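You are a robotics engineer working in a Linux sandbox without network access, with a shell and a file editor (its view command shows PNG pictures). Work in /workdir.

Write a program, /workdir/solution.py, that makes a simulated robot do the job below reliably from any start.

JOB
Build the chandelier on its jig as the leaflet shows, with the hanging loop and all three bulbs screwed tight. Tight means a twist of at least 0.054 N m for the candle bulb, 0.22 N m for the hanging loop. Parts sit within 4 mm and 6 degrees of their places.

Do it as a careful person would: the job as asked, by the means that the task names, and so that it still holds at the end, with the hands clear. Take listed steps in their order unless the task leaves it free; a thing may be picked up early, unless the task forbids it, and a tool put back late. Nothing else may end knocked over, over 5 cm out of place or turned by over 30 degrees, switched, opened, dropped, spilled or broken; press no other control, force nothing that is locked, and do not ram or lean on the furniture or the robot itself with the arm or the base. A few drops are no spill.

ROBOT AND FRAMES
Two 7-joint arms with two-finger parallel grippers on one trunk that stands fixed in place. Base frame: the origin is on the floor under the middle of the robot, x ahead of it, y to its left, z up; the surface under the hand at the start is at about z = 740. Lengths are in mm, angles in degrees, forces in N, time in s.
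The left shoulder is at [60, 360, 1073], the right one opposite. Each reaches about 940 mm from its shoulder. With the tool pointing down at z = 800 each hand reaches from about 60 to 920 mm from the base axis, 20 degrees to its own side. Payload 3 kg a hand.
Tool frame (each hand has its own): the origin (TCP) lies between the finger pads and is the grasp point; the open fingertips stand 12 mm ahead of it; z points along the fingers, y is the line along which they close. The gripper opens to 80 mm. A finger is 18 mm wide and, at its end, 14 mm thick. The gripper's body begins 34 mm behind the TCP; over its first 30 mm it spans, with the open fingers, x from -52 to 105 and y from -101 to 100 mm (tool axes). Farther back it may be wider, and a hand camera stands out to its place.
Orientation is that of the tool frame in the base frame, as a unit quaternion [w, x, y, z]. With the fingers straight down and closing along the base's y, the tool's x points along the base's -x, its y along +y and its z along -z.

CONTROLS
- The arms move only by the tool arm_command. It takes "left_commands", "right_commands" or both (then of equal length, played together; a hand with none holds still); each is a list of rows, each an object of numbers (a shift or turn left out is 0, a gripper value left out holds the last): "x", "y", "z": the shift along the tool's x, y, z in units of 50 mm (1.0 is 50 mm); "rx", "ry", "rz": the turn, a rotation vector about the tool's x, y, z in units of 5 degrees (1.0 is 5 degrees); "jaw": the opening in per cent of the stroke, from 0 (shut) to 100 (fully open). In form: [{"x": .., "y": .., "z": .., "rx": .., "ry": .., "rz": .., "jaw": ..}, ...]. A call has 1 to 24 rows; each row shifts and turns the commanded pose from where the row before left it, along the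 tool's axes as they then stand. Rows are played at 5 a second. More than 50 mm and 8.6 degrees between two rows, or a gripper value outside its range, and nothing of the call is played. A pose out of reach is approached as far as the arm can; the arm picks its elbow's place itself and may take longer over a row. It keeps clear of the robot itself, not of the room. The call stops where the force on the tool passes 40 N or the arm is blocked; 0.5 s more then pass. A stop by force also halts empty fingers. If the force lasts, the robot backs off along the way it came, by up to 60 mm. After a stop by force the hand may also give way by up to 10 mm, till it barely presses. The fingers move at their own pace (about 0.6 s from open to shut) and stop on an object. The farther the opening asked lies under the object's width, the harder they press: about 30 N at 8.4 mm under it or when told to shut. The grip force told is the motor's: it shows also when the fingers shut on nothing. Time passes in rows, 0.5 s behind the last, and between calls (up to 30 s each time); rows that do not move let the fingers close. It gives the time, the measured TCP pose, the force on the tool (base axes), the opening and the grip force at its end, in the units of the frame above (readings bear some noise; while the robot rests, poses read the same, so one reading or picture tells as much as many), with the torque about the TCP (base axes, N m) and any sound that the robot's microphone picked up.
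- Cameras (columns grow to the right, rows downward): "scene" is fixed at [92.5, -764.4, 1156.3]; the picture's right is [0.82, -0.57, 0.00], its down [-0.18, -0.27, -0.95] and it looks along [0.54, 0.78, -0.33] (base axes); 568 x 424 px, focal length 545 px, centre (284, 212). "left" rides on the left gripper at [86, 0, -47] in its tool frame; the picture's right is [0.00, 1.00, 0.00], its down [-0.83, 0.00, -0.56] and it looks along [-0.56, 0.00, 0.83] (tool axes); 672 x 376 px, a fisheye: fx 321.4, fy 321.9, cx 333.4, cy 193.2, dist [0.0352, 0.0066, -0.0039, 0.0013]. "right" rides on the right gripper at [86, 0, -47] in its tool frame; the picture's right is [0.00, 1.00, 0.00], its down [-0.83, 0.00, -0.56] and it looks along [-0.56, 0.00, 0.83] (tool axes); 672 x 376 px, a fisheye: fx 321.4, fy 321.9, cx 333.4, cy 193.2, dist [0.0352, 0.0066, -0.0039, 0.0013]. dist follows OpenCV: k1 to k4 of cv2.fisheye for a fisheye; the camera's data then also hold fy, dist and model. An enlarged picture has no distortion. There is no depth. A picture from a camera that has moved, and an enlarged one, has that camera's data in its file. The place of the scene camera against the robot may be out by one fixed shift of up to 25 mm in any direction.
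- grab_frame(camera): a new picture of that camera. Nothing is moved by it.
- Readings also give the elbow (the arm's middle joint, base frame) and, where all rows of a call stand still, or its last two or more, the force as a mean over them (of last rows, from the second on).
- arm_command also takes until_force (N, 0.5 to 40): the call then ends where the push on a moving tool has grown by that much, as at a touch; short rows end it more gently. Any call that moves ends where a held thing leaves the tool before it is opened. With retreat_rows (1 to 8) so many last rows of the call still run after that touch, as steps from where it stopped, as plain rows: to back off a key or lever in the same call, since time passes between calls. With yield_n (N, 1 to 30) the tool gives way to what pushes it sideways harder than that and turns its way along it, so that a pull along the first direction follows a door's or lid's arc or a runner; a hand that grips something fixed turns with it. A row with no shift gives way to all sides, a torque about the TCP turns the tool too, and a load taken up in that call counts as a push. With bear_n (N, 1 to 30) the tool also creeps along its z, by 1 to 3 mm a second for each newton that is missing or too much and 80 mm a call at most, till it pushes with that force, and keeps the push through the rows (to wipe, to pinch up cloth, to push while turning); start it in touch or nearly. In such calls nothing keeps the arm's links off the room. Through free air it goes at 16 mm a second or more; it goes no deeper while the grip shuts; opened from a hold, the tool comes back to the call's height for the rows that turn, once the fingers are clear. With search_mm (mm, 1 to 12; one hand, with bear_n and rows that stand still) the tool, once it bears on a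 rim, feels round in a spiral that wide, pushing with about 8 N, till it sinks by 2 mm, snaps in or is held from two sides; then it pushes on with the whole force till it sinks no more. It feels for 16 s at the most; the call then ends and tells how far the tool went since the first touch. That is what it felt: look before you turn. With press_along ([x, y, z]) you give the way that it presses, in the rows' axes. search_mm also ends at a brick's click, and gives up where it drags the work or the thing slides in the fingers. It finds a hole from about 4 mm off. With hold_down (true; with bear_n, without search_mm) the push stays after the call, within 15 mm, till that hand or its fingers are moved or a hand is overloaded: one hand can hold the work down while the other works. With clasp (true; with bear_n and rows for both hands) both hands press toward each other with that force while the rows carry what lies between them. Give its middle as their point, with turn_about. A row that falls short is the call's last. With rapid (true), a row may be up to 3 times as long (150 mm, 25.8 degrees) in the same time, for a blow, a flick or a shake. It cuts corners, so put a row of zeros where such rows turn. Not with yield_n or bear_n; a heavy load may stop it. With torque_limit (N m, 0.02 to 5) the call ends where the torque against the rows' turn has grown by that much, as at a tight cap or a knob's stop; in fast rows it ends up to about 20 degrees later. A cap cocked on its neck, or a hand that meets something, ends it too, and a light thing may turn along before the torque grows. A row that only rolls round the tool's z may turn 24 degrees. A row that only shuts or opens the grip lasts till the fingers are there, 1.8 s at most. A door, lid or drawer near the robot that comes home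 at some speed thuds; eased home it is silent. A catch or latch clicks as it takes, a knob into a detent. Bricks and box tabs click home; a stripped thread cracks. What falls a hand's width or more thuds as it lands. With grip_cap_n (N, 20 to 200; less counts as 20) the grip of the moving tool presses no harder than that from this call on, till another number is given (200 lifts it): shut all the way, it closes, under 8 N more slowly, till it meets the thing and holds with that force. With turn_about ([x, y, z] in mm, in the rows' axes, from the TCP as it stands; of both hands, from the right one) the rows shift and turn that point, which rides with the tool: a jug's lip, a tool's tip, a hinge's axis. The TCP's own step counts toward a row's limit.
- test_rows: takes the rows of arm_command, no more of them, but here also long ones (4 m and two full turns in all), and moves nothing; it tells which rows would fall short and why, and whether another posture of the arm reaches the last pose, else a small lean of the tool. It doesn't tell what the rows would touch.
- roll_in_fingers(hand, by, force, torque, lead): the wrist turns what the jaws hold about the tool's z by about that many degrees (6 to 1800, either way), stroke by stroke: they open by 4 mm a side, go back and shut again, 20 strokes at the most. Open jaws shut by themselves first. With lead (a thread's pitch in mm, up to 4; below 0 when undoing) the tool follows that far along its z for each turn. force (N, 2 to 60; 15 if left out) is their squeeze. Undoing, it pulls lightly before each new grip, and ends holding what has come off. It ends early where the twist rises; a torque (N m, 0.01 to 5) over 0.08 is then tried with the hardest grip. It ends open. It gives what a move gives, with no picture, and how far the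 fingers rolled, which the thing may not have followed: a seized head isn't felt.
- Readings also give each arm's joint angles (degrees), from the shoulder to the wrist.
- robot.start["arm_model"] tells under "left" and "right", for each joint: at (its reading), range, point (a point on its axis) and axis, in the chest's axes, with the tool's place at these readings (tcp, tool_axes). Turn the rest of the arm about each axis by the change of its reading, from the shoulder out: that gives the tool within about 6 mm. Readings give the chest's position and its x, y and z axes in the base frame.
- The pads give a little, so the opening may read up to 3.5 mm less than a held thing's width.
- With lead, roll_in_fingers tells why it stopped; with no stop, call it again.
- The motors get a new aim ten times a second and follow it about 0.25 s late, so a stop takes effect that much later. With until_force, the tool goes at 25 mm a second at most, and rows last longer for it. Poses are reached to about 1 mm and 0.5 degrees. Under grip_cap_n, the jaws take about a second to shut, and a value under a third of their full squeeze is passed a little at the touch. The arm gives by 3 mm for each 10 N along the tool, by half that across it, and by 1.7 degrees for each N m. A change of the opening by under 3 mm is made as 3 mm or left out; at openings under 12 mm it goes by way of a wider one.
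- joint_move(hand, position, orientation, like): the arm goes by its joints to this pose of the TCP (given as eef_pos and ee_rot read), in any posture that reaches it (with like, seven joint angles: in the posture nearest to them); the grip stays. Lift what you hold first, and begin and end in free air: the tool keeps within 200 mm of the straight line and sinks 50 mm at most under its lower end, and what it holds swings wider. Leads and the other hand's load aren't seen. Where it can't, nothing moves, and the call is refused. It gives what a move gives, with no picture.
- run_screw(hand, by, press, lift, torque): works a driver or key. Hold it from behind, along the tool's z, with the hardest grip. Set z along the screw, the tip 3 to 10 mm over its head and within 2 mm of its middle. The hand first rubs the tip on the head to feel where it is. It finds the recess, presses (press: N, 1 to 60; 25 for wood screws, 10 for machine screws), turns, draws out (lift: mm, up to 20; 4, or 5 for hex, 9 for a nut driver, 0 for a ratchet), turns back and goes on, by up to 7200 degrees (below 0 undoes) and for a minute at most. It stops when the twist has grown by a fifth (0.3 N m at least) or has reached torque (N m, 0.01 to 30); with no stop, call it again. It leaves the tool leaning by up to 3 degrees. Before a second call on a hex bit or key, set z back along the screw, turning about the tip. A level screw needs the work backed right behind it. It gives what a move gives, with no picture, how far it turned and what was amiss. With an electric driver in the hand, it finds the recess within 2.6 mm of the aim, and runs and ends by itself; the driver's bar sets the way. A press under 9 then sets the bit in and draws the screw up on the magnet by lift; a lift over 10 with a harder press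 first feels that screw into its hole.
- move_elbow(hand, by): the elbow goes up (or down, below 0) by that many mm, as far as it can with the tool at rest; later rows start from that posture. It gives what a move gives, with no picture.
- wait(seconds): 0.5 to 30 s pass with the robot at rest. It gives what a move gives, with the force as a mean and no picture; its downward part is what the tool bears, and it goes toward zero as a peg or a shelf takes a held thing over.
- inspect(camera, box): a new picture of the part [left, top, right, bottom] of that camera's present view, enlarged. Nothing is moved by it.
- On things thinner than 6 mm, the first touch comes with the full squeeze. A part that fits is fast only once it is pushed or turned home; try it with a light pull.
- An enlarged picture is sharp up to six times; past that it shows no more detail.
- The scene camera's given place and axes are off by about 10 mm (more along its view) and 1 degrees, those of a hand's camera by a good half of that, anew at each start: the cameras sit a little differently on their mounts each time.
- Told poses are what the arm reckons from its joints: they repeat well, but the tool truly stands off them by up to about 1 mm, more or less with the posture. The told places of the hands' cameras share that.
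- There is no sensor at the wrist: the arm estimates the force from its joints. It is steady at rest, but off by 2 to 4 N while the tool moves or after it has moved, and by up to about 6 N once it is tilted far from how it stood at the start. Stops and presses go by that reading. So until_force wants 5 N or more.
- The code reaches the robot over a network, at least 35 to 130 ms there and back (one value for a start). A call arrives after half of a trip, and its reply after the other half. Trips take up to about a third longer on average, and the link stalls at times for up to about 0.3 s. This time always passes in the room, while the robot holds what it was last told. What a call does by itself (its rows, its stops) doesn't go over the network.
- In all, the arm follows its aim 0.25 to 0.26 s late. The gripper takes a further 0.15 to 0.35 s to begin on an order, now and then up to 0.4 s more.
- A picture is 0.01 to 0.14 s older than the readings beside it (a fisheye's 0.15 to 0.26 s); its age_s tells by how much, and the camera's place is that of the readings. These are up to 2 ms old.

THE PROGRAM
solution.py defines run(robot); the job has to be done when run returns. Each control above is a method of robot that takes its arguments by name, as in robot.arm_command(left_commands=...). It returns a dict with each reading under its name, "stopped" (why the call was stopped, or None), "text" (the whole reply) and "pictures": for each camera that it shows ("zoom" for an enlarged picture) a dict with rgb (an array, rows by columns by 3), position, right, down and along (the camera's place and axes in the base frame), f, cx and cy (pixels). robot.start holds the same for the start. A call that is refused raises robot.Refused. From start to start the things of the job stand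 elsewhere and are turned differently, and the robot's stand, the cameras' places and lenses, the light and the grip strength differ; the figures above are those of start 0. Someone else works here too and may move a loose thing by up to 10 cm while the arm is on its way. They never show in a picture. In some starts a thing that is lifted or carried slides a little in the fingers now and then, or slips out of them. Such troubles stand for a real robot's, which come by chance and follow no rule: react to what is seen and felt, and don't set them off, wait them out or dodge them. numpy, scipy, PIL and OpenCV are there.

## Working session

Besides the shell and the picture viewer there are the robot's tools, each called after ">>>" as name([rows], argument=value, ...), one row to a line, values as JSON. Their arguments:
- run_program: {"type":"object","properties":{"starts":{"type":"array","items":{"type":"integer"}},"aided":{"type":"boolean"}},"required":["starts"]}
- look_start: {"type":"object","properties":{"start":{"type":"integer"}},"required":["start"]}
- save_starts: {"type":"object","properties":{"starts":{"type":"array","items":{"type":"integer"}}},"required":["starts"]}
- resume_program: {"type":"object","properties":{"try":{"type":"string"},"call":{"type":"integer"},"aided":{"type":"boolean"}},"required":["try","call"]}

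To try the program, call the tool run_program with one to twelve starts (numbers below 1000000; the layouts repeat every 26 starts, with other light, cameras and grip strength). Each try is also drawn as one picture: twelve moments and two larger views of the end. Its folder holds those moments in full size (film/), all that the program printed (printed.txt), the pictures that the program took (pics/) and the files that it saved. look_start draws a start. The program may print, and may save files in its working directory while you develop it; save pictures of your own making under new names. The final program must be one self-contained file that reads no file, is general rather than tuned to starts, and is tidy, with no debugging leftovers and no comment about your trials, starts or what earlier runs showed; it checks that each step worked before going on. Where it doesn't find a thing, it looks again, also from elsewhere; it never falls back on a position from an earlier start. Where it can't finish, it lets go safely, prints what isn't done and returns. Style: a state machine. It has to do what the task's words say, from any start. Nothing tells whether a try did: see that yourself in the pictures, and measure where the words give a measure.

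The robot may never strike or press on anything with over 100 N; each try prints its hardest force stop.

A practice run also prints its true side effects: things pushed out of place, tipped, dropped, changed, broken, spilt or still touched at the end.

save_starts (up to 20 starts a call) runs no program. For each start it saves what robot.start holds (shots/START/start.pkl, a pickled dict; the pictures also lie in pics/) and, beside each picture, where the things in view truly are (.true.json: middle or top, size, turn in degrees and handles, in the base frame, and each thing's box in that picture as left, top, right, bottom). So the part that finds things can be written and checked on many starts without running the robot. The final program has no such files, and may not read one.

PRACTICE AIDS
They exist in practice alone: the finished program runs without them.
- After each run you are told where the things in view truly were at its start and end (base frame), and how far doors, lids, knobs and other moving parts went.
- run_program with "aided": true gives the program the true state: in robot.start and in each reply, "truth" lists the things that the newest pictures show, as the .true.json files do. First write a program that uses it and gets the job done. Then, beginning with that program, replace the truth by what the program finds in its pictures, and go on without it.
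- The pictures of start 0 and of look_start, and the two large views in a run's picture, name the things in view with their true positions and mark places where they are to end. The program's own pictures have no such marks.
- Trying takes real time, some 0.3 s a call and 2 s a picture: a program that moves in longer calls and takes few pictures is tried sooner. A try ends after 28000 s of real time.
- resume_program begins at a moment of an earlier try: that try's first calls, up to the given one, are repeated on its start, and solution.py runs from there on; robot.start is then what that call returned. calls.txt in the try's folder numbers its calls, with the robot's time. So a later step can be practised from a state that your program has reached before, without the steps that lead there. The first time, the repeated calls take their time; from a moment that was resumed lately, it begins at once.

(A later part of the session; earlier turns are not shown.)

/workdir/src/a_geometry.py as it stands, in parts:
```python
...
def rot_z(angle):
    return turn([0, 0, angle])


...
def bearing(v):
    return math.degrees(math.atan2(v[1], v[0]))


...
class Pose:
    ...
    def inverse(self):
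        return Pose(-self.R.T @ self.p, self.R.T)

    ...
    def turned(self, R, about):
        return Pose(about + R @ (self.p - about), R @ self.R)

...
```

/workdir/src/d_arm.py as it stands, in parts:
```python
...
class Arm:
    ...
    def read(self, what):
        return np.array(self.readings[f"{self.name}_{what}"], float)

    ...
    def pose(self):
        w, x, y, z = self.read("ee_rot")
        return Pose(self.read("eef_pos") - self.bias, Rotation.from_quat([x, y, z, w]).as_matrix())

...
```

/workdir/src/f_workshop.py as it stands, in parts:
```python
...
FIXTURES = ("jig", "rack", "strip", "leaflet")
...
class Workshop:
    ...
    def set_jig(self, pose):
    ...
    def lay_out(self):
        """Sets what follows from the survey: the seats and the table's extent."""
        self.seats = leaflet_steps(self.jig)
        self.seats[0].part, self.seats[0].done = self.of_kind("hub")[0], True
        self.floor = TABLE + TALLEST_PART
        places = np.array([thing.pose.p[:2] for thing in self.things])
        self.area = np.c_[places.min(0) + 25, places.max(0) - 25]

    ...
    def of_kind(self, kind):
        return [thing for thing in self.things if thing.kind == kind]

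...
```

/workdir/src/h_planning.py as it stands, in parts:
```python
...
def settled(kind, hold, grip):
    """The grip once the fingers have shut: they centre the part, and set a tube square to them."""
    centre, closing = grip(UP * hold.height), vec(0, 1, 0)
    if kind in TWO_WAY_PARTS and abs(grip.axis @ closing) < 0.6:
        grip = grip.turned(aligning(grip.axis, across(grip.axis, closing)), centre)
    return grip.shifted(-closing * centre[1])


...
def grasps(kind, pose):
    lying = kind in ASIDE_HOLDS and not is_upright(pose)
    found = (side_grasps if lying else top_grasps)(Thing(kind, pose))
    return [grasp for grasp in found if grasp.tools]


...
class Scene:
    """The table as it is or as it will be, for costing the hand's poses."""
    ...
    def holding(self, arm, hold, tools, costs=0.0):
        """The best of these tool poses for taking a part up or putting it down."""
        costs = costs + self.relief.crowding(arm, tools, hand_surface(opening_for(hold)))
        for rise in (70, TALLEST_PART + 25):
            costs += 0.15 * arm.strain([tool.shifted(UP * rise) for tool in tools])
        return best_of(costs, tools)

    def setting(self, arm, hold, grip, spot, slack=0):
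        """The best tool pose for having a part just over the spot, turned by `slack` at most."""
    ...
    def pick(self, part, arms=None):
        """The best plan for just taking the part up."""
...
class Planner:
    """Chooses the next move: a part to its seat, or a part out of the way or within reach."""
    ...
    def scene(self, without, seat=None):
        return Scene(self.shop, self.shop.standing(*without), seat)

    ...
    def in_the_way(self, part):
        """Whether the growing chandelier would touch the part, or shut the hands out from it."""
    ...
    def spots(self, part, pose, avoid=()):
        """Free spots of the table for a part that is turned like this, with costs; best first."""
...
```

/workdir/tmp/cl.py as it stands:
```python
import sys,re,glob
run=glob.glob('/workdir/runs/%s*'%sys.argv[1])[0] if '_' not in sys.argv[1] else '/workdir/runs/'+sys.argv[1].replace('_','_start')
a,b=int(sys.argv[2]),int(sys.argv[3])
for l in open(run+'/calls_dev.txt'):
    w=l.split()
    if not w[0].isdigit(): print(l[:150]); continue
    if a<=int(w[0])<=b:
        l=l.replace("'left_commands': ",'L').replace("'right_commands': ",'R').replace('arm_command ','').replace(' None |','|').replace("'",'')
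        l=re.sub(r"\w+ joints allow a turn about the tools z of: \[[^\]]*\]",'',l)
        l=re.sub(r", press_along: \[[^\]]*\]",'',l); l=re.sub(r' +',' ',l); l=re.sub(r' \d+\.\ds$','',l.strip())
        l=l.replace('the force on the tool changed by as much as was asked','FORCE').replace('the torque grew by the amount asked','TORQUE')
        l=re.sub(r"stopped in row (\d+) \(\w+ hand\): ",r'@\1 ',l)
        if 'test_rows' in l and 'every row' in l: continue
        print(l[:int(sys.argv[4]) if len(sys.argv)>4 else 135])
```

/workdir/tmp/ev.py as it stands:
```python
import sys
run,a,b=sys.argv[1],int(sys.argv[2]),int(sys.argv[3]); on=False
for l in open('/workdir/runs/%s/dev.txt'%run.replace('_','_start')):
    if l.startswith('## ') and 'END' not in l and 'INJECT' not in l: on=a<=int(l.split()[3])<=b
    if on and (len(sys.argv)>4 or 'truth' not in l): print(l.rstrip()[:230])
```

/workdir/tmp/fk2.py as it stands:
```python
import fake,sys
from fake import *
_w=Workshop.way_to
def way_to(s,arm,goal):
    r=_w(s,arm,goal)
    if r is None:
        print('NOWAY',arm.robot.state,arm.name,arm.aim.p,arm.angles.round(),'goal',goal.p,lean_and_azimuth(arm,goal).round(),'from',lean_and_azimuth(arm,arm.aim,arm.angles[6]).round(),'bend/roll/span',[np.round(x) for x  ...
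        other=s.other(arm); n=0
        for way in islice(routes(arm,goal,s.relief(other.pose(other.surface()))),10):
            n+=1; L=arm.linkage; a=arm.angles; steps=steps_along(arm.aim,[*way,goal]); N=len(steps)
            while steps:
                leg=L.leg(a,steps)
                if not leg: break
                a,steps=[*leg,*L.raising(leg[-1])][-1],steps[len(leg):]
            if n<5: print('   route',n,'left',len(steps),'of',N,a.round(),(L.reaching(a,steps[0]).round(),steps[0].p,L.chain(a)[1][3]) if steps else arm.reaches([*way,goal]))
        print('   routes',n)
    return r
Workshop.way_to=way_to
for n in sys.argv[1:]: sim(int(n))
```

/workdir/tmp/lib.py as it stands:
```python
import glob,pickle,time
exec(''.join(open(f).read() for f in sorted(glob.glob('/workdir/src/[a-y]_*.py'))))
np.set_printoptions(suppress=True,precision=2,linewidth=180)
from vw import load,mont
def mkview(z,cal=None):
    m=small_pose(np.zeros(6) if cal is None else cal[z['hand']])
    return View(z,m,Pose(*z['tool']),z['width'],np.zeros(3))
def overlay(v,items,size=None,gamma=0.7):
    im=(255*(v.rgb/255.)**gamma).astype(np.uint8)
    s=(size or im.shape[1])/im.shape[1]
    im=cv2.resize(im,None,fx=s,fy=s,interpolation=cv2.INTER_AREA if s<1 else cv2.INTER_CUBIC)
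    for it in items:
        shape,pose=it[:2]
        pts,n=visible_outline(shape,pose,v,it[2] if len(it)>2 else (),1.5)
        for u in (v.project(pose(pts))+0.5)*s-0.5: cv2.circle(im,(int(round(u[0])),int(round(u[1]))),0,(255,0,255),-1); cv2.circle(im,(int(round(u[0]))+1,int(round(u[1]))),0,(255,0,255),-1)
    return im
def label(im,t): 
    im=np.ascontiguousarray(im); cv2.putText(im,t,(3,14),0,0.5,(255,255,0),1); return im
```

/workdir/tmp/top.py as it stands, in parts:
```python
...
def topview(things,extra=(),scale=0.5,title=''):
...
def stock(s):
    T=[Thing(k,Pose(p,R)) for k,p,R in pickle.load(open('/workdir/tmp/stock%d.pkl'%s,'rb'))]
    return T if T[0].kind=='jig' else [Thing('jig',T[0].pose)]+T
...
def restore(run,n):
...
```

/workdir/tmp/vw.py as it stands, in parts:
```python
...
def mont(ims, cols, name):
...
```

```bash
cd /workdir/tmp; python3 ev.py 044_85 480 700 | grep -v "^   fit" | cut -c1-200; python3 cl.py 044_85 600 680 230 | cut -c1-200 | tail -60
```

```text
## insert call 497 t 733.3 loop
## screw call 512 t 758.3 loop
## recover call 657 t 1041.9 loop TROUBLE: the fingers did not get the loop
## plan call 658 t 1043.0 loop
## screw call 658 t 1043.0 loop
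## recover call 676 t 1073.0 loop TROUBLE: the fingers did not get the loop
## plan call 677 t 1074.1 loop
## screw call 677 t 1074.1 loop
## recover call 690 t 1089.2 loop TROUBLE: the fingers did not get the loop
## plan call 691 t 1090.3 loop
## screw call 691 t 1090.3 loop
617 981.6 {L1, until_force: 12} p [509.3 -99.9 986.2] F [0.3 0.4 0.2] M [-0.04, 0.15, -0.06] w 45.3 0.1 None q [34, 27, 15, 92, -8, 71, -8] e [227, 223, 1318] |
618 983.2 {L1} p [509.7 -99.6 986.3] F [1.4 1.4 0.3] M [0.01, 0.1, -0.09] w 5.3 22.2 None q [34, 27, 15, 92, -8, 71, -9] e [228, 223, 1318] |
619 984.1 {L1, torque_limit: 0.25} p [509.7 -99.6 986.3] F [0.9 0.8 0.5] M [-0.06, 0.05, -0.02] w 5.3 21.7 None q [34, 27, 15, 92, -9, 71, -12] e [227, 223, 1318] |
620 991.9 {L24, torque_limit: 0.25} p [ 513.2 -100.8 986.3] F [-3.5 2.2 -0.5] M [-0.16, 0.01, 0.01] w 5.3 22.1 None q [12, 22, 37, 109, -22, 46, -147] e [225, 274, 1342] |
621 993.7 {L6, torque_limit: 0.25} p [ 512.1 -102.2 986.2] F [-2.2 1.1 -1.5] M [-0.23, -0.04, 0.02] w 5.3 22.1 None q [6, 24, 43, 110, -19, 45, -182] e [235, 286, 1339] |
622 994.9 {L1} p [ 512.5 -102.5 986.7] F [-0.3 -0.5 -0.4] M [-0.17, -0.08, 0.06] w 45.3 0.1 None q [6, 24, 43, 110, -19, 45, -182] e [235, 286, 1338] |
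623 1000.4 {L24} p [ 511.6 -100.6 988.2] F [-1. 1.2 0.2] M [-0.12, -0.14, 0.03] w 45.3 0.1 None q [34, 28, 15, 92, -10, 72, -14] e [228, 222, 1316] |
624 1001.2 {L1} p [ 511.2 -101. 988. ] F [-0.1 0.6 -0.1] M [0.03, 0.07, -0.02] w 45.3 0.2 None q [34, 28, 14, 92, -8, 72, -8] e [229, 222, 1316] |
625 1002.0 {L1, until_force: 12} p [ 511.4 -100.8 988.2] F [-0.1 0.4 -0.2] M [0.05, 0.07, -0.01] w 45.3 0.0 None q [34, 28, 14, 92, -8, 72, -8] e [229, 222, 1316] |
626 1003.5 {L1} p [ 511.1 -101.2 988.4] F [-1.1 -0.3 -0.3] M [-0.04, 0.13, 0.01] w 5.5 21.9 None q [34, 28, 14, 92, -8, 72, -8] e [229, 222, 1316] |
627 1004.3 {L1, torque_limit: 0.25} p [ 511. -101.3 988.4] F [-0.3 -1. 0.5] M [0.0, 0.22, 0.08] w 5.5 21.1 None q [34, 28, 15, 92, -9, 72, -12] e [228, 222, 1316] |
628 1006.4 {L24, torque_limit: 0.25} p [ 510.1 -101.3 988.2] F [0.1 1.6 0.8] M [-0.11, 0.1, 0.12] w 5.5 21.7 @6 TORQUE; the commanded pose is now the measured one q [32, 26, 19, 94, -16, 69, -39] e [2
629 1007.2 {L1} p [ 510. -101.2 988.2] F [0.2 1.5 0.9] M [-0.2, 0.1, 0.13] w 5.5 22.5 None q [32, 26, 19, 95, -16, 68, -40] e [225, 227, 1322] |
630 1008.1 {L1} p [ 509.9 -101.2 988.2] F [0.9 1.3 0.2] M [-0.1, 0.09, 0.21] w 5.5 22.0 None q [31, 26, 19, 95, -16, 68, -42] e [224, 228, 1322] |
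631 1008.9 {L1} p [ 509.9 -101.2 988.1] F [ 1.3 0.9 -0.1] M [-0.02, 0.08, 0.25] w 5.5 21.8 None q [31, 26, 19, 95, -17, 68, -44] e [224, 229, 1323] |
632 1009.7 {L1} p [ 509.8 -101.2 988.1] F [ 0.9 0.6 -0.5] M [-0.07, 0.1, 0.19] w 5.5 22.6 None q [31, 26, 20, 96, -17, 67, -46] e [224, 229, 1323] |
633 1010.5 {L1} p [ 509.8 -101.2 988.1] F [ 0.8 0.5 -0.9] M [-0.09, 0.17, 0.12] w 5.5 22.3 None q [31, 26, 20, 96, -18, 67, -48] e [223, 230, 1324] |
634 1011.4 {L1} p [ 509.7 -101.2 988.1] F [ 0.5 0. -0.4] M [-0.17, 0.08, 0.18] w 5.5 22.1 None q [31, 26, 20, 96, -18, 67, -49] e [223, 231, 1325] |
635 1014.9 {L23, torque_limit: 0.25} p [ 508.5 -100.8 987.8] F [-1.4 1.7 -0.1] M [-0.15, -0.01, -0.18] w 5.5 22.3 @13 TORQUE; the commanded pose is now the measured one q [21, 21, 29, 106, -24, 52, -1
636 1015.7 {L1} p [ 508.8 -100.3 987.8] F [-0.2 1.9 -0.2] M [-0.11, 0.07, 0.05] w 5.5 21.4 None q [21, 21, 29, 107, -24, 52, -109] e [215, 258, 1342] |
637 1016.5 {L1} p [ 508.6 -100.4 987.8] F [ 2.3 1.8 -0.3] M [-0.1, 0.06, 0.15] w 5.8 21.6 None q [20, 21, 30, 107, -24, 52, -110] e [215, 259, 1342] |
638 1017.4 {L1} p [ 508.4 -100.3 987.7] F [ 0.7 3.4 -0.1] M [-0.17, 0.09, 0.06] w 6.0 21.8 None q [20, 21, 30, 107, -24, 51, -113] e [215, 260, 1342] |
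639 1018.2 {L1} p [ 508.4 -100.5 987.7] F [0.6 3.2 0.1] M [-0.08, 0.14, 0.07] w 6.0 21.8 None q [20, 21, 30, 108, -24, 51, -114] e [215, 260, 1342] |
640 1019.0 {L1} p [ 508.6 -100.6 987.7] F [-1.9 3.4 -0.1] M [0.09, 0.06, 0.12] w 6.2 21.6 None q [19, 21, 31, 108, -24, 50, -117] e [216, 261, 1343] |
641 1019.9 {L1} p [ 508.4 -100.4 987.7] F [-0.5 1.4 0.4] M [-0.01, 0.1, 0.22] w 6.4 21.9 None q [19, 21, 31, 108, -24, 50, -119] e [216, 262, 1343] |
642 1021.2 {L10, torque_limit: 0.25} p [507.9 -99.9 987.7] F [-1.4 1.5 0.3] M [-0.22, 0.31, 0.43] w 8.7 21.8 @3 TORQUE; the commanded pose is now the measured one q [16, 21, 33, 110, -23, 48, -131] e 
643 1022.1 {L1} p [ 507.9 -100. 987.7] F [-2.9 2.8 0.2] M [-0.24, 0.21, 0.42] w 9.2 21.8 None q [16, 21, 34, 110, -23, 47, -133] e [217, 269, 1345] |
644 1022.9 {L1} p [ 507.7 -100. 987.7] F [-0.8 1.5 -0.4] M [-0.3, 0.27, 0.4] w 9.7 21.6 None q [15, 20, 34, 110, -23, 47, -135] e [217, 270, 1345] |
645 1023.7 {L1} p [507.6 -99.8 987.6] F [-3.2 2.4 -0.1] M [-0.29, 0.18, 0.43] w 10.3 21.9 None q [15, 21, 35, 110, -23, 47, -137] e [217, 271, 1345] |
646 1024.6 {L1} p [507.9 -99.7 987.7] F [-4.3 1.1 -0.2] M [-0.27, 0.17, 0.48] w 10.6 22.4 None q [14, 21, 35, 110, -23, 46, -139] e [218, 272, 1345] |
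647 1025.4 {L1} p [507.6 -99.6 987.6] F [-0.6 -0.8 0.6] M [-0.14, 0.12, 0.42] w 11.3 21.6 None q [13, 20, 36, 111, -22, 46, -141] e [217, 273, 1346] |
648 1026.3 {L1} p [507.7 -99.6 987.7] F [-3. -1.9 0.4] M [-0.11, 0.06, 0.44] w 12.0 21.9 None q [13, 21, 36, 110, -22, 46, -143] e [218, 274, 1345] |
649 1027.1 {L1} p [507.7 -99.5 987.7] F [-4.9 0.5 -0.6] M [-0.21, 0.12, 0.48] w 12.4 22.1 None q [13, 21, 36, 111, -22, 46, -146] e [219, 274, 1345] |
650 1027.9 {L1} p [507.8 -99.4 987.7] F [-5.6 0.4 -1.4] M [-0.23, -0.04, 0.55] w 12.9 21.7 None q [12, 21, 37, 111, -22, 45, -148] e [219, 276, 1345] |
651 1030.0 {L1} p [507.4 -99.1 987.7] F [-0.8 -1.4 -1.3] M [0.01, -0.26, 0.11] w 46.2 0.0 None q [12, 21, 37, 111, -22, 45, -147] e [219, 276, 1346] |
652 1035.5 {L24} p [ 509.2 -101. 985.5] F [-0.5 -0.2 -0.2] M [-0.03, -0.06, 0.15] w 46.2 0.1 None q [34, 27, 13, 93, -4, 70, 12] e [227, 223, 1318] |
653 1036.4 {L1} p [ 509.5 -100.8 985.1] F [ 1. 0.3 -0.4] M [-0.18, 0.15, 0.21] w 46.2 0.0 None q [35, 27, 12, 93, -2, 70, 18] e [226, 223, 1319] |
654 1037.3 {L1, until_force: 12} p [510. -99.6 984.7] F [ 1.2 0.8 -0.9] M [-0.22, 0.16, 0.1] w 46.2 0.1 None q [34, 27, 12, 93, -2, 70, 18] e [227, 224, 1319] |
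655 1039.0 {L1} p [ 510. -100. 984.7] F [ 0.7 -0.7 -0.8] M [-0.41, 0.21, 0.57] w 13.8 22.2 None q [34, 27, 12, 93, -2, 69, 19] e [227, 225, 1319] |
656 1040.2 {L1} p [ 509.9 -100.1 984.7] F [ 0.7 1.1 -0.3] M [-0.13, 0.15, 0.16] w 45.5 0.1 None q [34, 27, 12, 93, -2, 70, 18] e [227, 224, 1318] |
657 1041.9 {L5} p [ 510. -99.8 1022.6] F [-0.1 -1.4 -0.9] M [0.14, 0.01, 0.06] w 45.5 0.0 None q [34, 25, 12, 90, -2, 74, 18] e [220, 229, 1326] |
658 1043.0 wait {seconds: 0.5} p [ 400. -570.6 1078.5] F [2.5 0.5 0.1] M [-0.08, 0.49, -0.13] w 41.4 0.0 None q [-32, -26, 0, 144, 0, 62, -32] e [3, -326, 1393] |
660 1048.1 {L21} p [ 397.5 370. 1081.5] F [ 0.6 -0.1 -0.5] M [0.12, 0.04, -0.03] w 45.5 0.0 None q [10, -40, -10, 153, -7, 66, 5] e [-74, 398, 1368] |
661 1049.3 joint_move {hand: left, position: [397.5000000000069, 369.9999999999994, 1081.499999999984], orientation: [0.0009999990000057165, 1.3440558605815496e-15, 0.9999990000015, -0.000999999000001
662 1051.1 {L6} p [ 398.5 369.6 1080.6] F [0.6 0.9 0.2] M [-0.15, -0.01, 0.02] w 45.5 0.1 None q [-2, -39, 0, 153, 0, 66, -2] e [-73, 356, 1371] |
663 1052.2 {R1} p [ 400. -570.6 1078.5] F [ 1.3 -1.1 -0.4] M [-0.03, 0.14, -0.06] w 46.2 0.1 None q [-31, -26, 0, 144, 0, 62, -32] e [3, -326, 1393] |
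665 1057.8 {R24} p [ 502.4 -139.6 1039.6] F [ 1.1 -1.1 -0.3] M [-0.14, -0.07, 0.09] w 46.2 0.0 None q [21, -7, 6, 131, 1, 56, -148] e [97, -337, 1397] |
666 1059.2 {R4} p [ 511. -100.4 1035.8] F [ 0.8 0.1 -1.5] M [-0.1, 0.03, 0.18] w 46.2 0.1 None q [23, -2, 7, 127, 0, 56, -160] e [119, -324, 1392] |
667 1060.3 joint_move {hand: right, position: [511.0, -100.39999999999999, 1035.7999999999997], orientation: [0.0020002350414244654, 0.9961170506305776, 0.08801034182278195, -0.0010001175207135689], l
668 1062.1 {R6} p [ 510.3 -99.8 1035.5] F [ 0.3 0.4 -1.2] M [-0.06, -0.02, 0.17] w 46.2 0.2 None q [23, -2, 7, 127, 0, 56, -160] e [119, -324, 1392] |
669 inspect {camera: right, box: [272, 120, 386, 275]}
670 1065.2 {R11, until_force: 10} p [512. -99.6 982.8] F [ 1.3 -0.6 -0.3] M [-0.1, 0.11, 0.04] w 46.2 0.1 None q [23, 2, 7, 130, -1, 48, -160] e [142, -314, 1386] |
672 1067.6 {R8} p [511.5 -99.9 982.9] F [ 0.2 -0.5 0.6] M [0.07, -0.01, 0.06] w 46.2 0.0 None q [23, 2, 7, 130, 0, 48, -119] e [141, -315, 1386] |
673 1068.4 {R1, until_force: 12} p [511.7 -99.9 983.8] F [ 0.3 -0.6 0.2] M [0.05, -0.04, 0.08] w 46.2 0.0 None q [23, 2, 7, 130, 0, 48, -119] e [140, -315, 1386] |
674 1070.2 {R1} p [ 511.3 -100.2 984. ] F [1.6 0.5 0.1] M [0.37, -0.08, 0.5] w 14.0 22.1 None q [23, 2, 7, 130, 0, 48, -120] e [140, -315, 1386] |
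675 1071.4 {R1} p [ 511.3 -100.1 983.9] F [ 0.3 -0.9 0.1] M [0.2, 0.04, 0.1] w 46.0 0.1 None q [23, 2, 7, 130, 0, 48, -119] e [140, -315, 1386] |
676 1073.0 {R5} p [ 511.2 -100.5 1021.2] F [ 1. -1.3 -2. ] M [-0.14, 0.2, -0.06] w 46.0 0.1 None q [23, -1, 7, 128, 0, 53, -120] e [124, -322, 1391] |
677 1074.1 wait {seconds: 0.5} p [ 511.1 -100.5 1021. ] F [ 1. -1.3 -2. ] M [-0.16, 0.19, -0.05] w 46.0 0.2 None q [23, -1, 7, 128, 0, 53, -120] e [124, -322, 1391] |
678 1075.1 {R1} p [ 511.1 -100.5 1021.1] F [ 1. -1.3 -1.9] M [-0.15, 0.19, -0.04] w 46.0 0.0 None q [23, -1, 7, 128, 0, 53, -120] e [124, -322, 1391] |
680 1076.8 {R5} p [ 510.8 -99.4 1036.2] F [ 0.3 -0.3 -1.2] M [-0.11, 0.02, 0.04] w 46.0 0.0 None q [23, -2, 7, 127, 0, 56, -130] e [120, -324, 1392] |
```

```bash
cd /workdir/tmp; python3 ev.py 044_88 0 700 | grep -v "^   fit" | grep -v "^## \(plan\|fetch\|insert\)" | cut -c1-200; grep -h -o "w [0-9.]* [0-9.]* " ../runs/04[34]*/calls_dev.txt | head -0; for r in ../runs/04[0-4]*; do echo -n "$(basename $r) "; grep -o " w [0-9.]* [0-9.]* " $r/calls_dev.txt | awk '$3>10{print $3}' | sort -n | awk '{a[NR]=$1}END{print a[int(NR/2)]}'; done | paste -sd' '
```

```text
## find_jig call 0 t 0.0
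## calibrate call 1 t 0.0
CAL left [-0.6  1.4 -0.4] [0.41, -0.24, 0.29] [ 0.8 -0.3 -0.4] [710.6 100.  740. ]
CAL right [ 3.  -4.5  6.6] [0.02, -0.11, 0.15] [ 0.  0. -0.] [710.6 100.  740. ]
## survey call 166 t 201.2
   PLAN cup [649.2 247.6 739.7] left az 170 tilt 0 Hold(height=15, width=60, aside=0) left [533.  439.6 740. ] 19.1
## put_aside call 189 t 289.0 arm
   PLAN hub [710.6 100.  740. ] left az 30 tilt 0 Hold(height=195, width=10, aside=0) left [583.1 139.6 710. ] 15.8
## put_aside call 214 t 321.4 arm
   PLAN shade [901.   82.3 739.9] left az -20 tilt 45 Hold(height=96, width=54, aside=0) left [583.  289.6 740. ] 26.6
## put_aside call 237 t 350.5 hub
   PLAN bulb [938.7 170.5 760. ] left az -24 tilt 30 Hold(height=41, width=35, aside=0) left [689.1 431.9 760. ] 39.8
## put_aside call 267 t 410.3 hub
   PLAN column [812.9  -4.5 739.7] left az 140 tilt 20 Hold(height=71, width=22, aside=0) left [ 658.1 -110.4  740. ] 19.5
## put_aside call 295 t 456.5 hub
   PLAN hub [582.7 139.7 709.6] left az 10 tilt 0 Hold(height=195, width=10, aside=0) left seat 1.8
   PLAN hub [710.5  99.5 739.5] left az 30 tilt 0 Hold(height=195, width=10, aside=0) left [583.1 139.6 710. ] 15.8
## put_aside call 345 t 516.8 arm
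   PLAN hub [583.4 141.6 709.8] left az 10 tilt 0 Hold(height=195, width=10, aside=0) left seat 1.8
   PLAN hub [710.8  99.7 739.3] left az 30 tilt 0 Hold(height=195, width=10, aside=0) left [583.1 139.6 710. ] 15.8
## put_aside call 391 t 571.4 arm
   PLAN hub [582.7 139.7 709.7] left az 10 tilt 0 Hold(height=195, width=10, aside=0) left seat 1.8
   PLAN hub [710.9  99.3 739.5] left az 30 tilt 0 Hold(height=195, width=10, aside=0) left [583.1 139.6 710. ] 15.8
## put_aside call 438 t 628.3 arm
   PLAN hub [584.3 141.  709.7] left az 180 tilt 0 Hold(height=195, width=10, aside=0) left seat 1.9
   PLAN arm [720.4 310.2 748.2] left az 90 tilt 20 Hold(height=101, width=17, aside=0) left seat 7.9
   PLAN arm [720.4 449.7 748.2] left az 90 tilt 0 Hold(height=101, width=17, aside=0) left seat 2.5
   PLAN arm [720.2 379.4 748.3] left az 90 tilt 0 Hold(height=101, width=17, aside=0) left seat 2.4
   PLAN cover [569.9 -80.9 739.4] left az 40 tilt 45 Hold(height=33.5, width=24, aside=0) left seat 12.5
   PLAN column [ 658.7 -110.5  739.8] left az 130 tilt 10 Hold(height=71, width=22, aside=0) left seat 4.2
   PLAN collar [ 545.2 -208.9  739.9] right az 140 tilt 10 Hold(height=14, width=36, aside=0) right seat 4.5
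## give_up call 660 t 937.0 loop TROUBLE: no hand can bring a loop to its place
## END 949.4 132.61398145
040_start60 41.9 040_start61 28.0 040_start62 29.0 040_start63 34.0 040_start64 35.0 040_start65 27.0 041_start62 29.0 041_start67 27.0 041_start72 29.0 041_start73 38.0 041_start74 32.0 041_start76 28.0 041_start77 28.0 042_start37 25.0 042_start73 38.0 043_start26 39.9 043_start33 41.9 043_start37 24.8 043_start47 25.3 044_start79 41.0 044_start85 22.0 044_start88 23.0 044_start89 23.0 044_start94 32.0 044_start99 24.0
```

View /workdir/runs/044_start88/film.png

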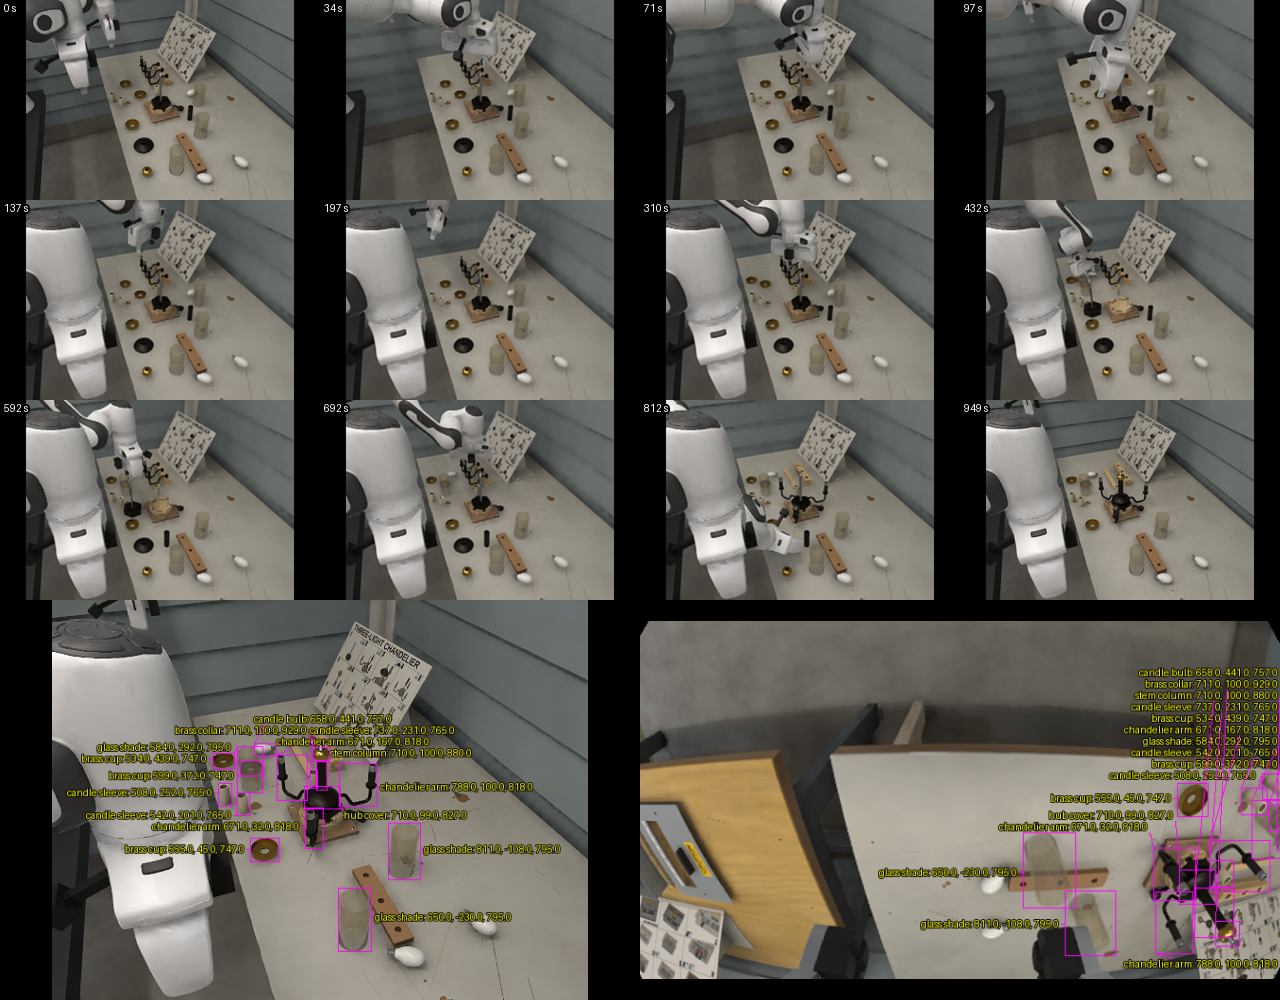

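```bash
cd /workdir/tmp; ls ../runs/044_start88/st*.pkl | xargs -n1 basename | paste -sd' '; cat top.py; cat p1.py | head -50; (timeout 250 python3 fk2.py 10 2>&1 | tail -3| cut -c1-250)
```

```text
st0177.pkl st0199.pkl st0224.pkl st0250.pkl st0281.pkl st0306.pkl st0334.pkl st0354.pkl st0380.pkl st0401.pkl st0427.pkl st0449.pkl st0477.pkl st0508.pkl st0538.pkl st0564.pkl st0595.pkl st0625.pkl st0660.pkl stock.pkl
from lib import *
import sys
COL={'arm':(0,0,0),'cover':(60,60,60),'column':(0,0,200),'collar':(200,150,0),'loop':(200,0,0),'cup':(220,180,60),'sleeve':(0,160,0),'bulb':(255,0,255),'shade':(0,200,220),'hub':(120,80,40),'rack':(150,110,70),'strip':(170,130,90),'leaflet':(200,200,200)}
def topview(things,extra=(),scale=0.5,title=''):
    im=np.full((int(800*scale),int(1400*scale),3),255,np.uint8)
    def px(p): return (np.c_[(700-p[:,1]),(1000-p[:,0])]*scale).astype(int)
    for t in sorted(things,key=lambda t:t.kind not in('leaflet','rack','strip','hub')):
        u=px(t.surface(2.5)); ok=(u>=0).all(1)&(u<im.shape[1::-1]).all(1); im[u[ok,1],u[ok,0]]=COL.get(t.kind,(0,0,0))
    for c,col in extra:
        u=px(c); ok=(u>=0).all(1)&(u<im.shape[1::-1]).all(1); im[u[ok,1],u[ok,0]]=col
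    cv2.putText(im,title,(3,14),0,0.5,(255,0,0),1)
    return im
def stock(s):
    T=[Thing(k,Pose(p,R)) for k,p,R in pickle.load(open('/workdir/tmp/stock%d.pkl'%s,'rb'))]
    return T if T[0].kind=='jig' else [Thing('jig',T[0].pose)]+T
if __name__=='__main__':
    mont([topview(stock(s),title=str(s)) for s in (0,3,5,7,15,16,20,21)],2,'a.png')
def restore(run,n):
    st=pickle.load(open('/workdir/runs/%s/st%04d.pkl'%(run.replace('_','_start'),n),'rb'))
    class Fake: start=pickle.load(open('/workdir/shots/%d/start.pkl'%(int(run.split('_')[1])%26),'rb'))
    s=Workshop(Fake)
    s.things=[Thing(k,Pose(p,R)) for k,p,R in st['things']]; s.jig=s.of_kind('jig')[0]; s.lay_out(); s.area=st['area']
    for x,(i,d) in zip(s.seats,st['seats']): x.part,x.done=(None if i is None else s.things[i]),d
    for a,(m,bias,parked,lane) in zip(s.arms,st['arms']): a.mount,a.bias,a.parked,a.lane,a.calibrated=Pose(*m),bias,parked,lane,True
    return s
from top import *
import sys
class Fake: start=pickle.load(open('../shots/0/start.pkl','rb'))
def describe(t): return 'az %.0f tilt %.0f'%(bearing(t.R[:,0]),angle_between(t.axis,-UP))
def sim(s,verbose=False):
    shop=Workshop(Fake); T=stock(s); shop.set_jig(T[0].pose); shop.things=T; shop.jig=T[0]; shop.lay_out(); P=Planner(shop); t0=time.time(); out=[]; worst=0
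    if 1:
        while seat:=shop.next_seat():
            t=time.time()
            try: p=P.next_plan(seat)
            except CannotFinish as e:
                print(s,'FAIL',e,[(x.pose.p,bearing(x.pose.axis)) for x in shop.loose() if x.kind==seat.kind],seat.goal.p,' '.join(out),flush=True); return shop
            worst=max(worst,time.time()-t)
            if verbose: print('  ',p.part.kind,p.part.pose.p,p.arm.name,describe(p.tool),'->',p.placer.name,p.spot.p if p.spot else describe(P.scene([p.part],seat).seating(p.placer,p.grip).tool),'cost %.1f'%p.cost,'%.1fs'%(time.time()-t))
            tl=round(angle_between(p.tool.axis,-UP))
            shop.unseat(p.part)
            if p.spot: p.part.pose=p.spot; out.append('(%s%s%d:%d)'%(p.part.kind,p.arm.name[0].upper(),tl,p.cost))
            else: p.part.pose=seat.goal.shifted(-UP*seat.thread); seat.part=p.part; seat.done=True; out.append('%s%s%s:%d'%(p.part.kind[:3],p.arm.name[0].upper(),tl or '',p.cost))
    print(s,'OK %.0fs worst %.0f'%(time.time()-t0,worst),' '.join(out),flush=True); return shop
if __name__=='__main__':
    for s in sys.argv[1:]: sim(int(s),len(sys.argv)==2)
The chandelier is built.
10 jig [710. 100.] 42s t 1353 {'test': 102, 'short': 0, 'cmd': 667, 'joint': 136, 'wait': 24} elbow -237 fetch:cup/l/475 q6 -6 fetch:hub/l/174 q3 43 screw:loop/l/466 link -6 insert:sleeve/l/552 hop 5 put_aside:hub/l/205
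     calr7 ov5 call7 ov5 (cupL0:18) (hubL0:15) (shadeL45:26) (bulbL30:39) (loopL19:79) (shadeR0:12)
```

```bash
cd /workdir/tmp; python3 - <<'EOF'
import re
s=open('top.py').read()
s=s.replace("s.jig=s.of_kind('jig')[0]; s.lay_out()","T=s.things; s.set_jig(T[0].pose); s.things=T; s.jig=T[0]; s.lay_out()")
open('top.py','w').write(s)
s=open('full.py').read()
s=s.replace("s.jig=s.of_kind('jig')[0]; s.lay_out()","T=s.things; s.set_jig(T[0].pose); s.things=T; s.jig=T[0]; s.lay_out()")
open('full.py','w').write(s)
EOF
cat > t21.py <<'EOF'
from top import *
s=restore('044_88',281); P=Planner(s)
for n,T in (('real',s.things),('stock',stock(10))):
    l=[t for t in T if t.kind=='loop'][0]; print(n,l.pose.p,l.pose.axis,l.pose.R[:,0],T[0].pose.p,bearing(T[0].pose.R[:,0]),[ (t.pose.p,bearing(t.pose.R[:,0])) for t in T if t.kind=='leaflet'])
for n in (177,281,306,354):
    s=restore('044_88',n); P=Planner(s); l=s.of_kind('loop')[0]
    print(n,P.in_the_way(l),[P.scene([l]).pick(l,[a]).cost for a in s.arms], Scene(s,[t for t in s.things if t.kind in FIXTURES]).pick(l).cost)
mont([topview(restore('044_88',177).things,scale=0.8),],1,'a.png')
EOF
python3 t21.py; grep -n "fit loop" ../runs/044_start88/dev.txt | cut -c1-170
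```

```text
real [803.05  58.47 754.34] [-0.43  0.88 -0.19] [-0.43 -0.39 -0.81] [710.61 100.03 740.  ] -0.10979341840355036 [(array([907.53, 472.02, 740.63]), 4.37501011166076)]
stock [802.89  58.68 755.22] [-0.52  0.82 -0.24] [ 0.12 -0.21 -0.97] [710.   99.8 740. ] -0.1 [(array([906.39, 472.05, 740.13]), 4.3461022045164865)]
177 True [inf, inf] 55.72210979540359
281 True [inf, inf] 55.72210979540359
306 True [np.float64(55.72210979540359), inf] 55.72210979540359
354 True [np.float64(55.72210979540359), inf] 55.72210979540359
104:   fit loop [45, 129, 51, 143, 135, 59] at [803.1  58.8 756.7] d [-1.2 -0.9 -0.1] r [0.2 0.1 2. ] score 0.52
105:   fit loop [45, 129, 51, 143, 135, 59] at [803.3  58.6 755.3] d [-1.  -1.1 -1.4] r [2.7 2.1 1.5] score 0.55
106:   fit loop [45, 129, 51, 143, 135, 59] at [803.3  58.7 755.2] d [ 0.2 -0.1 -1.4] r [ 3.1  1.3 -0.4] score 0.55
107:   fit loop [45, 129, 51, 143, 135, 59] at [803.3  58.8 754.9] d [ 0.2 -0.  -1.8] r [ 2.9  2.6 -0.8] score 0.56
108:   fit loop [45, 129, 51, 143, 135, 59] at [803.2  58.6 755.1] d [ 0.1 -0.3 -1.6] r [ 3.2  1.6 -1.6] score 0.58
109:   fit loop [45, 129, 51, 143, 135, 59] at [803.   58.5 754.3] d [-0.1 -0.4 -2.4] r [ 3.   6.2 -6.8] score 0.67
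110:   fit loop [149, 116, 129, 13, 143, 122] at [779.5 304.1 756.8] d [1.1 2.1 0. ] r [ 0.  -0.   0.9] score 0.31
111:   fit loop [149, 116, 129, 13, 143, 122] at [779.5 303.9 757.2] d [1.1 1.9 0.4] r [ 0.1 -0.6  0.6] score 0.31
112:   fit loop [149, 116, 129, 13, 143, 122] at [779.9 304.2 757.2] d [0.4 0.1 0.4] r [-0.  -0.4 -1.3] score 0.31
113:   fit loop [149, 116, 129, 13, 143, 122] at [779.1 304.3 757.3] d [-0.4  0.2  0.5] r [-0.  -1.3  1.7] score 0.30
114:   fit loop [149, 116, 129, 13, 143, 122] at [779.4 304.3 757.1] d [-0.1  0.3  0.3] r [-0.2 -0.5  1. ] score 0.29
115:   fit loop [149, 116, 129, 13, 143, 122] at [779.  304.5 757.5] d [-0.5  0.5  0.7] r [ 0.3 -1.6  3.7] score 0.29
116:   fit loop [149, 116, 129, 13, 143, 122] at [778.1 303.7 757. ] d [-1.4 -0.4  0.2] r [-0.1 -0.6  3.7] score 0.32
117:   fit loop [149, 116, 129, 13, 143, 122] at [778.7 304.  757.3] d [-0.8 -0.1  0.5] r [-0.2 -1.4  5.8] score 0.27
118:   fit loop [149, 116, 129, 13, 143, 122] at [778.3 304.4 756.8] d [-1.2  0.3 -0.1] r [-1.9 -0.6  2.7] score 0.27
119:   fit loop [149, 116, 129, 13, 143, 122] at [777.6 303.9 756.9] d [-1.9 -0.1  0.1] r [-0.1 -0.7  9.1] score 0.27
120:   fit loop [149, 116, 129, 13, 143, 122] at [779.7 304.4 756.9] d [0.2 0.3 0.1] r [-0.3 -0.  -2.4] score 0.23
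121:   fit loop [149, 116, 129, 13, 143, 122] at [780.  304.7 757.1] d [0.5 0.6 0.3] r [-0.  -0.6  0.7] score 0.12
122:   fit loop [149, 116, 129, 13, 143, 122] at [780.9 304.9 756.9] d [1.4 0.9 0. ] r [-0.7  0.  -4.4] score 0.20
123:   fit loop [149, 116, 129, 13, 143, 122] at [780.5 304.8 756.9] d [1.  0.7 0. ] r [-0.5  0.1 -4.5] score 0.20
124:   fit loop [149, 116, 129, 13, 143, 122] at [720.4 310.6 756.8] d [0. 2. 0.] r [-0. -0.  1.] score 0.26
125:   fit loop [149, 116, 129, 13, 143, 122] at [718.  311.6 757.3] d [-2.4  2.9  0.5] r [-0.4  1.4 -0.2] score 0.26
126:   fit loop [149, 116, 129, 13, 143, 122] at [718.7 311.7 757.4] d [-1.6  1.   0.6] r [ 0.6  1.5 -1.9] score 0.25
127:   fit loop [149, 116, 129, 13, 143, 122] at [720.8 310.7 757. ] d [0.4 0.  0.2] r [ 0.1 -0.1  1.5] score 0.28
128:   fit loop [149, 116, 129, 13, 143, 122] at [719.3 311.5 756.9] d [-1.1  0.9  0.1] r [-0.2  0.9 -4.3] score 0.26
129:   fit loop [149, 116, 129, 13, 143, 122] at [721.3 310.3 756.9] d [ 0.9 -0.3  0.1] r [-0.3  0.1  0.8] score 0.27
130:   fit loop [149, 116, 129, 13, 143, 122] at [720.2 311.6 757. ] d [-0.2  0.9  0.2] r [ 0.3  0.9 -6. ] score 0.25
131:   fit loop [149, 116, 129, 13, 143, 122] at [721.6 310.5 756.8] d [ 1.2 -0.2  0. ] r [ 0.9 -0.2 -3.9] score 0.27
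132:   fit loop [149, 116, 129, 13, 143, 122] at [720.4 311.7 757. ] d [0.1 1.  0.2] r [ 0.1  1.2 -6.5] score 0.19
133:   fit loop [149, 116, 129, 13, 143, 122] at [721.8 310.9 756.4] d [ 1.4  0.3 -0.4] r [-0.8 -0.4 -4.8] score 0.30
134:   fit loop [149, 116, 129, 13, 143, 122] at [721.1 310.3 756.8] d [ 0.8 -0.4 -0. ] r [ 0.1 -0.4  0.5] score 0.15
135:   fit loop [149, 116, 129, 13, 143, 122] at [721.  311.  756.9] d [0.6 0.4 0.1] r [ 0.2  0.3 -1.2] score 0.23
136:   fit loop [149, 116, 129, 13, 143, 122] at [721.3 310.6 757. ] d [ 0.9 -0.1  0.2] r [ 0.2  0.2 -0.5] score 0.19
137:   fit loop [149, 116, 129, 13, 143, 122] at [721.6 311.  756.9] d [1.2 0.3 0.1] r [ 0.2  0.1 -1.4] score 0.19
```

View /workdir/tmp/a.png

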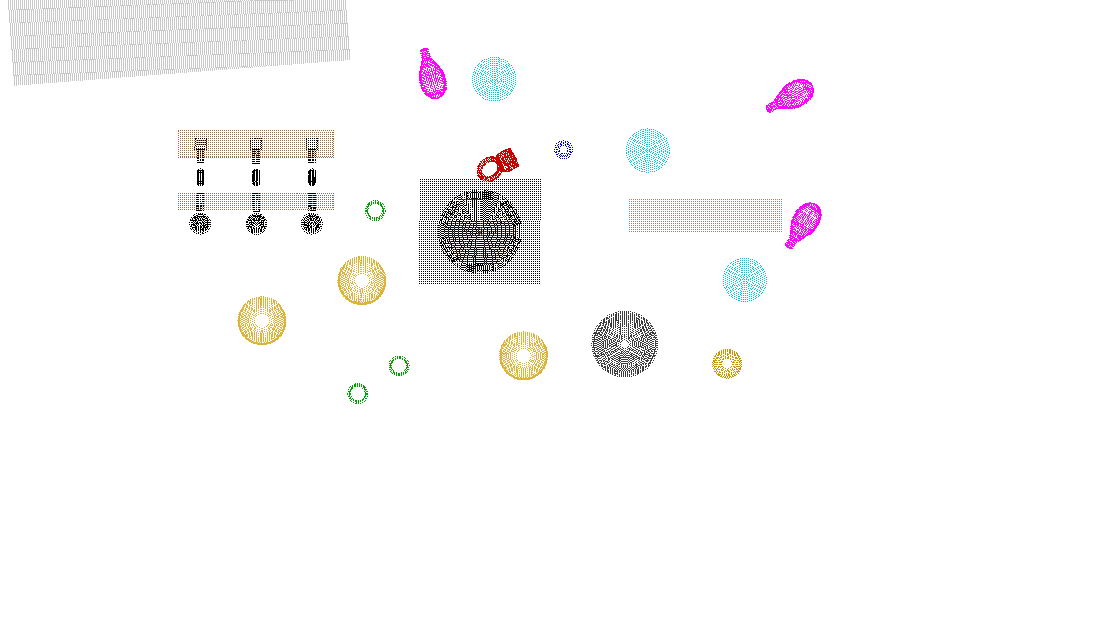

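```bash
cd /workdir/tmp; cat > t21.py <<'EOF'
from top import *
s=restore('044_88',306); P=Planner(s); part=s.of_kind('loop')[0]
now=P.scene([part])
plan=now.pick(part,[s.arms[0]]); print(plan.hold,plan.cost,plan.tool.p,plan.tool.axis,plan.tool.R[:,1])
for g in grasps(part.kind,part.pose):
    c=now.holding(s.arms[0],*g[:3]); print('  ',g.hold,len(g.tools),c.cost,c.tool.axis)
grip=settled(part.kind,plan.hold,plan.tool.inverse()*part.pose)
sp=P.spots(part,part.pose)
for cost,spot in sp[:3]:
    print(cost,spot.p,[round(now.setting(plan.arm,plan.hold,grip,spot.turned(rot_z(y),spot(part.shape.middle))).cost) if np.isfinite(now.setting(plan.arm,plan.hold,grip,spot.turned(rot_z(y),spot(part.shape.middle))).cost) else 'x' for y in range(0,360,30)], (spot*grip.inverse()).axis,(spot*grip.inverse()).p)
EOF
python3 t21.py
```

```text
Hold(height=24, width=51, aside=5.5) 55.72210979540359 [793.01  85.08 755.55] [ 0.26 -0.02 -0.97] [-0.07 -1.    0.  ]
   Hold(height=7, width=26, aside=0) 11 inf [ 0.  0. -1.]
   Hold(height=7, width=26, aside=0) 36 inf [ 0.  0. -1.]
   Hold(height=7, width=26, aside=18.0) 64 inf [ 0.  0. -1.]
   Hold(height=33, width=34, aside=0) 70 inf [ 0.  0. -1.]
   Hold(height=33, width=34, aside=14.0) 140 inf [ 0.  0. -1.]
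   Hold(height=24, width=51, aside=0) 90 56.812249418704454 [ 0.26 -0.02 -0.97]
   Hold(height=24, width=51, aside=5.5) 180 55.72210979540359 [ 0.26 -0.02 -0.97]
4.733874078487571 [918.7  -31.84 756.78] ['x', 'x', 'x', 'x', 'x', 'x', 'x', 'x', 'x', 'x', 'x', 'x'] [ 0.72  0.2  -0.67] [905.54 -12.39 754.64]
5.722903563761092 [918.7  -56.84 756.78] ['x', 'x', 'x', 'x', 'x', 'x', 'x', 'x', 'x', 'x', 'x', 'x'] [ 0.72  0.2  -0.67] [905.54 -37.39 754.64]
6.064485827799232 [893.7  -31.84 756.78] ['x', 'x', 'x', 'x', 'x', 'x', 'x', 'x', 'x', 'x', 'x', 'x'] [ 0.72  0.2  -0.67] [880.54 -12.39 754.64]
```

```bash
cd /workdir/tmp; python3 ev.py 044_99 280 1300 | grep -v "^   fit" | grep -v "^## \(plan\|insert\)" | cut -c1-230 | grep -A3 -B2 "recover" | head -90
```

```text
   PLAN arm [469.6 129.9 748.1] right az -90 tilt 0 Hold(height=101, width=17, aside=0) right seat 3.8
## fetch call 302 t 436.6 arm
## recover call 315 t 454.3 arm TROUBLE: the right arm did not get through: stopped in row 3 (right hand): the held thing left the tool; the commanded pose is now the measured one
## search call 316 t 455.3 arm
   PLAN arm [469.6 130.4 747.7] right az -90 tilt 0 Hold(height=101, width=17, aside=0) right seat 3.8
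## fetch call 349 t 508.3 arm
--
   PLAN cup [334.2 286.1 740. ] left az 160 tilt 20 Hold(height=15, width=60, aside=0) left seat 5.5
## fetch call 757 t 1123.0 cup
## recover call 768 t 1138.4 cup TROUBLE: the left arm did not get through: stopped in row 3 (left hand): the held thing left the tool; the commanded pose is now the measured one
## search call 769 t 1139.4 cup
   PLAN cup [398.3 -41.4 857.8] left az 99 tilt 1 Hold(height=15, width=60, aside=0) left seat 3.7
## fetch call 777 t 1148.9 cup
## recover call 783 t 1159.0 cup TROUBLE: the cup is not where it should be
## search call 784 t 1160.3 cup
   PLAN cup [538.6 -24.6 739.7] left az 110 tilt 10 Hold(height=15, width=60, aside=0) left seat 9.0
## fetch call 820 t 1211.3 cup
--
   PLAN cup [537.4 -24.9 739.5] left az 13 tilt 25 Hold(height=15, width=60, aside=0) left seat 48.2
## fetch call 870 t 1294.2 cup
## recover call 876 t 1304.5 cup TROUBLE: the cup is not where it should be
## search call 877 t 1305.8 cup
## survey call 910 t 1353.2 cup
   PLAN cup [334.5 286.4 740. ] left az 170 tilt 20 Hold(height=15, width=60, aside=0) left seat 6.1
## fetch call 993 t 1484.3 cup
## recover call 1004 t 1497.8 cup TROUBLE: the cup is not where it should be
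## search call 1005 t 1499.0 cup
## survey call 1014 t 1510.4 cup
   PLAN cup [326.  342.4 740. ] left az 180 tilt 20 Hold(height=15, width=60, aside=0) left seat 6.6
--
   PLAN bulb [ 760.3 -345.   760. ] right az 178 tilt 0 Hold(height=6, width=11, aside=0) left seat 6.2
## fetch call 1203 t 1760.7 bulb
## recover call 1214 t 1775.9 bulb TROUBLE: the bulb has slipped out
## hand_over call 1215 t 1777.0 bulb
## recover call 1224 t 1789.5 bulb TROUBLE: no way for the left arm
## hand_over call 1225 t 1792.6 bulb
## recover call 1226 t 1793.3 bulb TROUBLE: the hands would touch each other
## put_back call 1227 t 1794.4 bulb
## recover call 1231 t 1802.8 bulb TROUBLE: the right arm did not get through: out of reach
## put_back call 1232 t 1803.9 bulb
## recover call 1234 t 1806.4 bulb TROUBLE: the right arm did not get through: out of reach
## put_back call 1235 t 1807.4 bulb
## recover call 1238 t 1812.2 bulb TROUBLE: the right arm did not get through: out of reach
## put_back call 1239 t 1813.3 bulb
## recover call 1241 t 1815.8 bulb TROUBLE: the right arm did not get through: out of reach
## put_back call 1242 t 1816.8 bulb
## recover call 1246 t 1821.7 bulb TROUBLE: the right arm did not get through: out of reach
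## put_back call 1247 t 1822.8 bulb
## recover call 1252 t 1830.4 bulb TROUBLE: the right arm did not get through: out of reach
## put_back call 1253 t 1831.5 bulb
## recover call 1255 t 1836.6 bulb TROUBLE: the right arm did not get through: out of reach
## put_back call 1256 t 1837.6 bulb
## recover call 1259 t 1843.2 bulb TROUBLE: the right arm did not get through: out of reach
## put_back call 1260 t 1844.3 bulb
## give_up call 1264 t 1850.4 bulb TROUBLE: the right arm did not get through: out of reach
## put_back call 1265 t 1851.4 bulb
```

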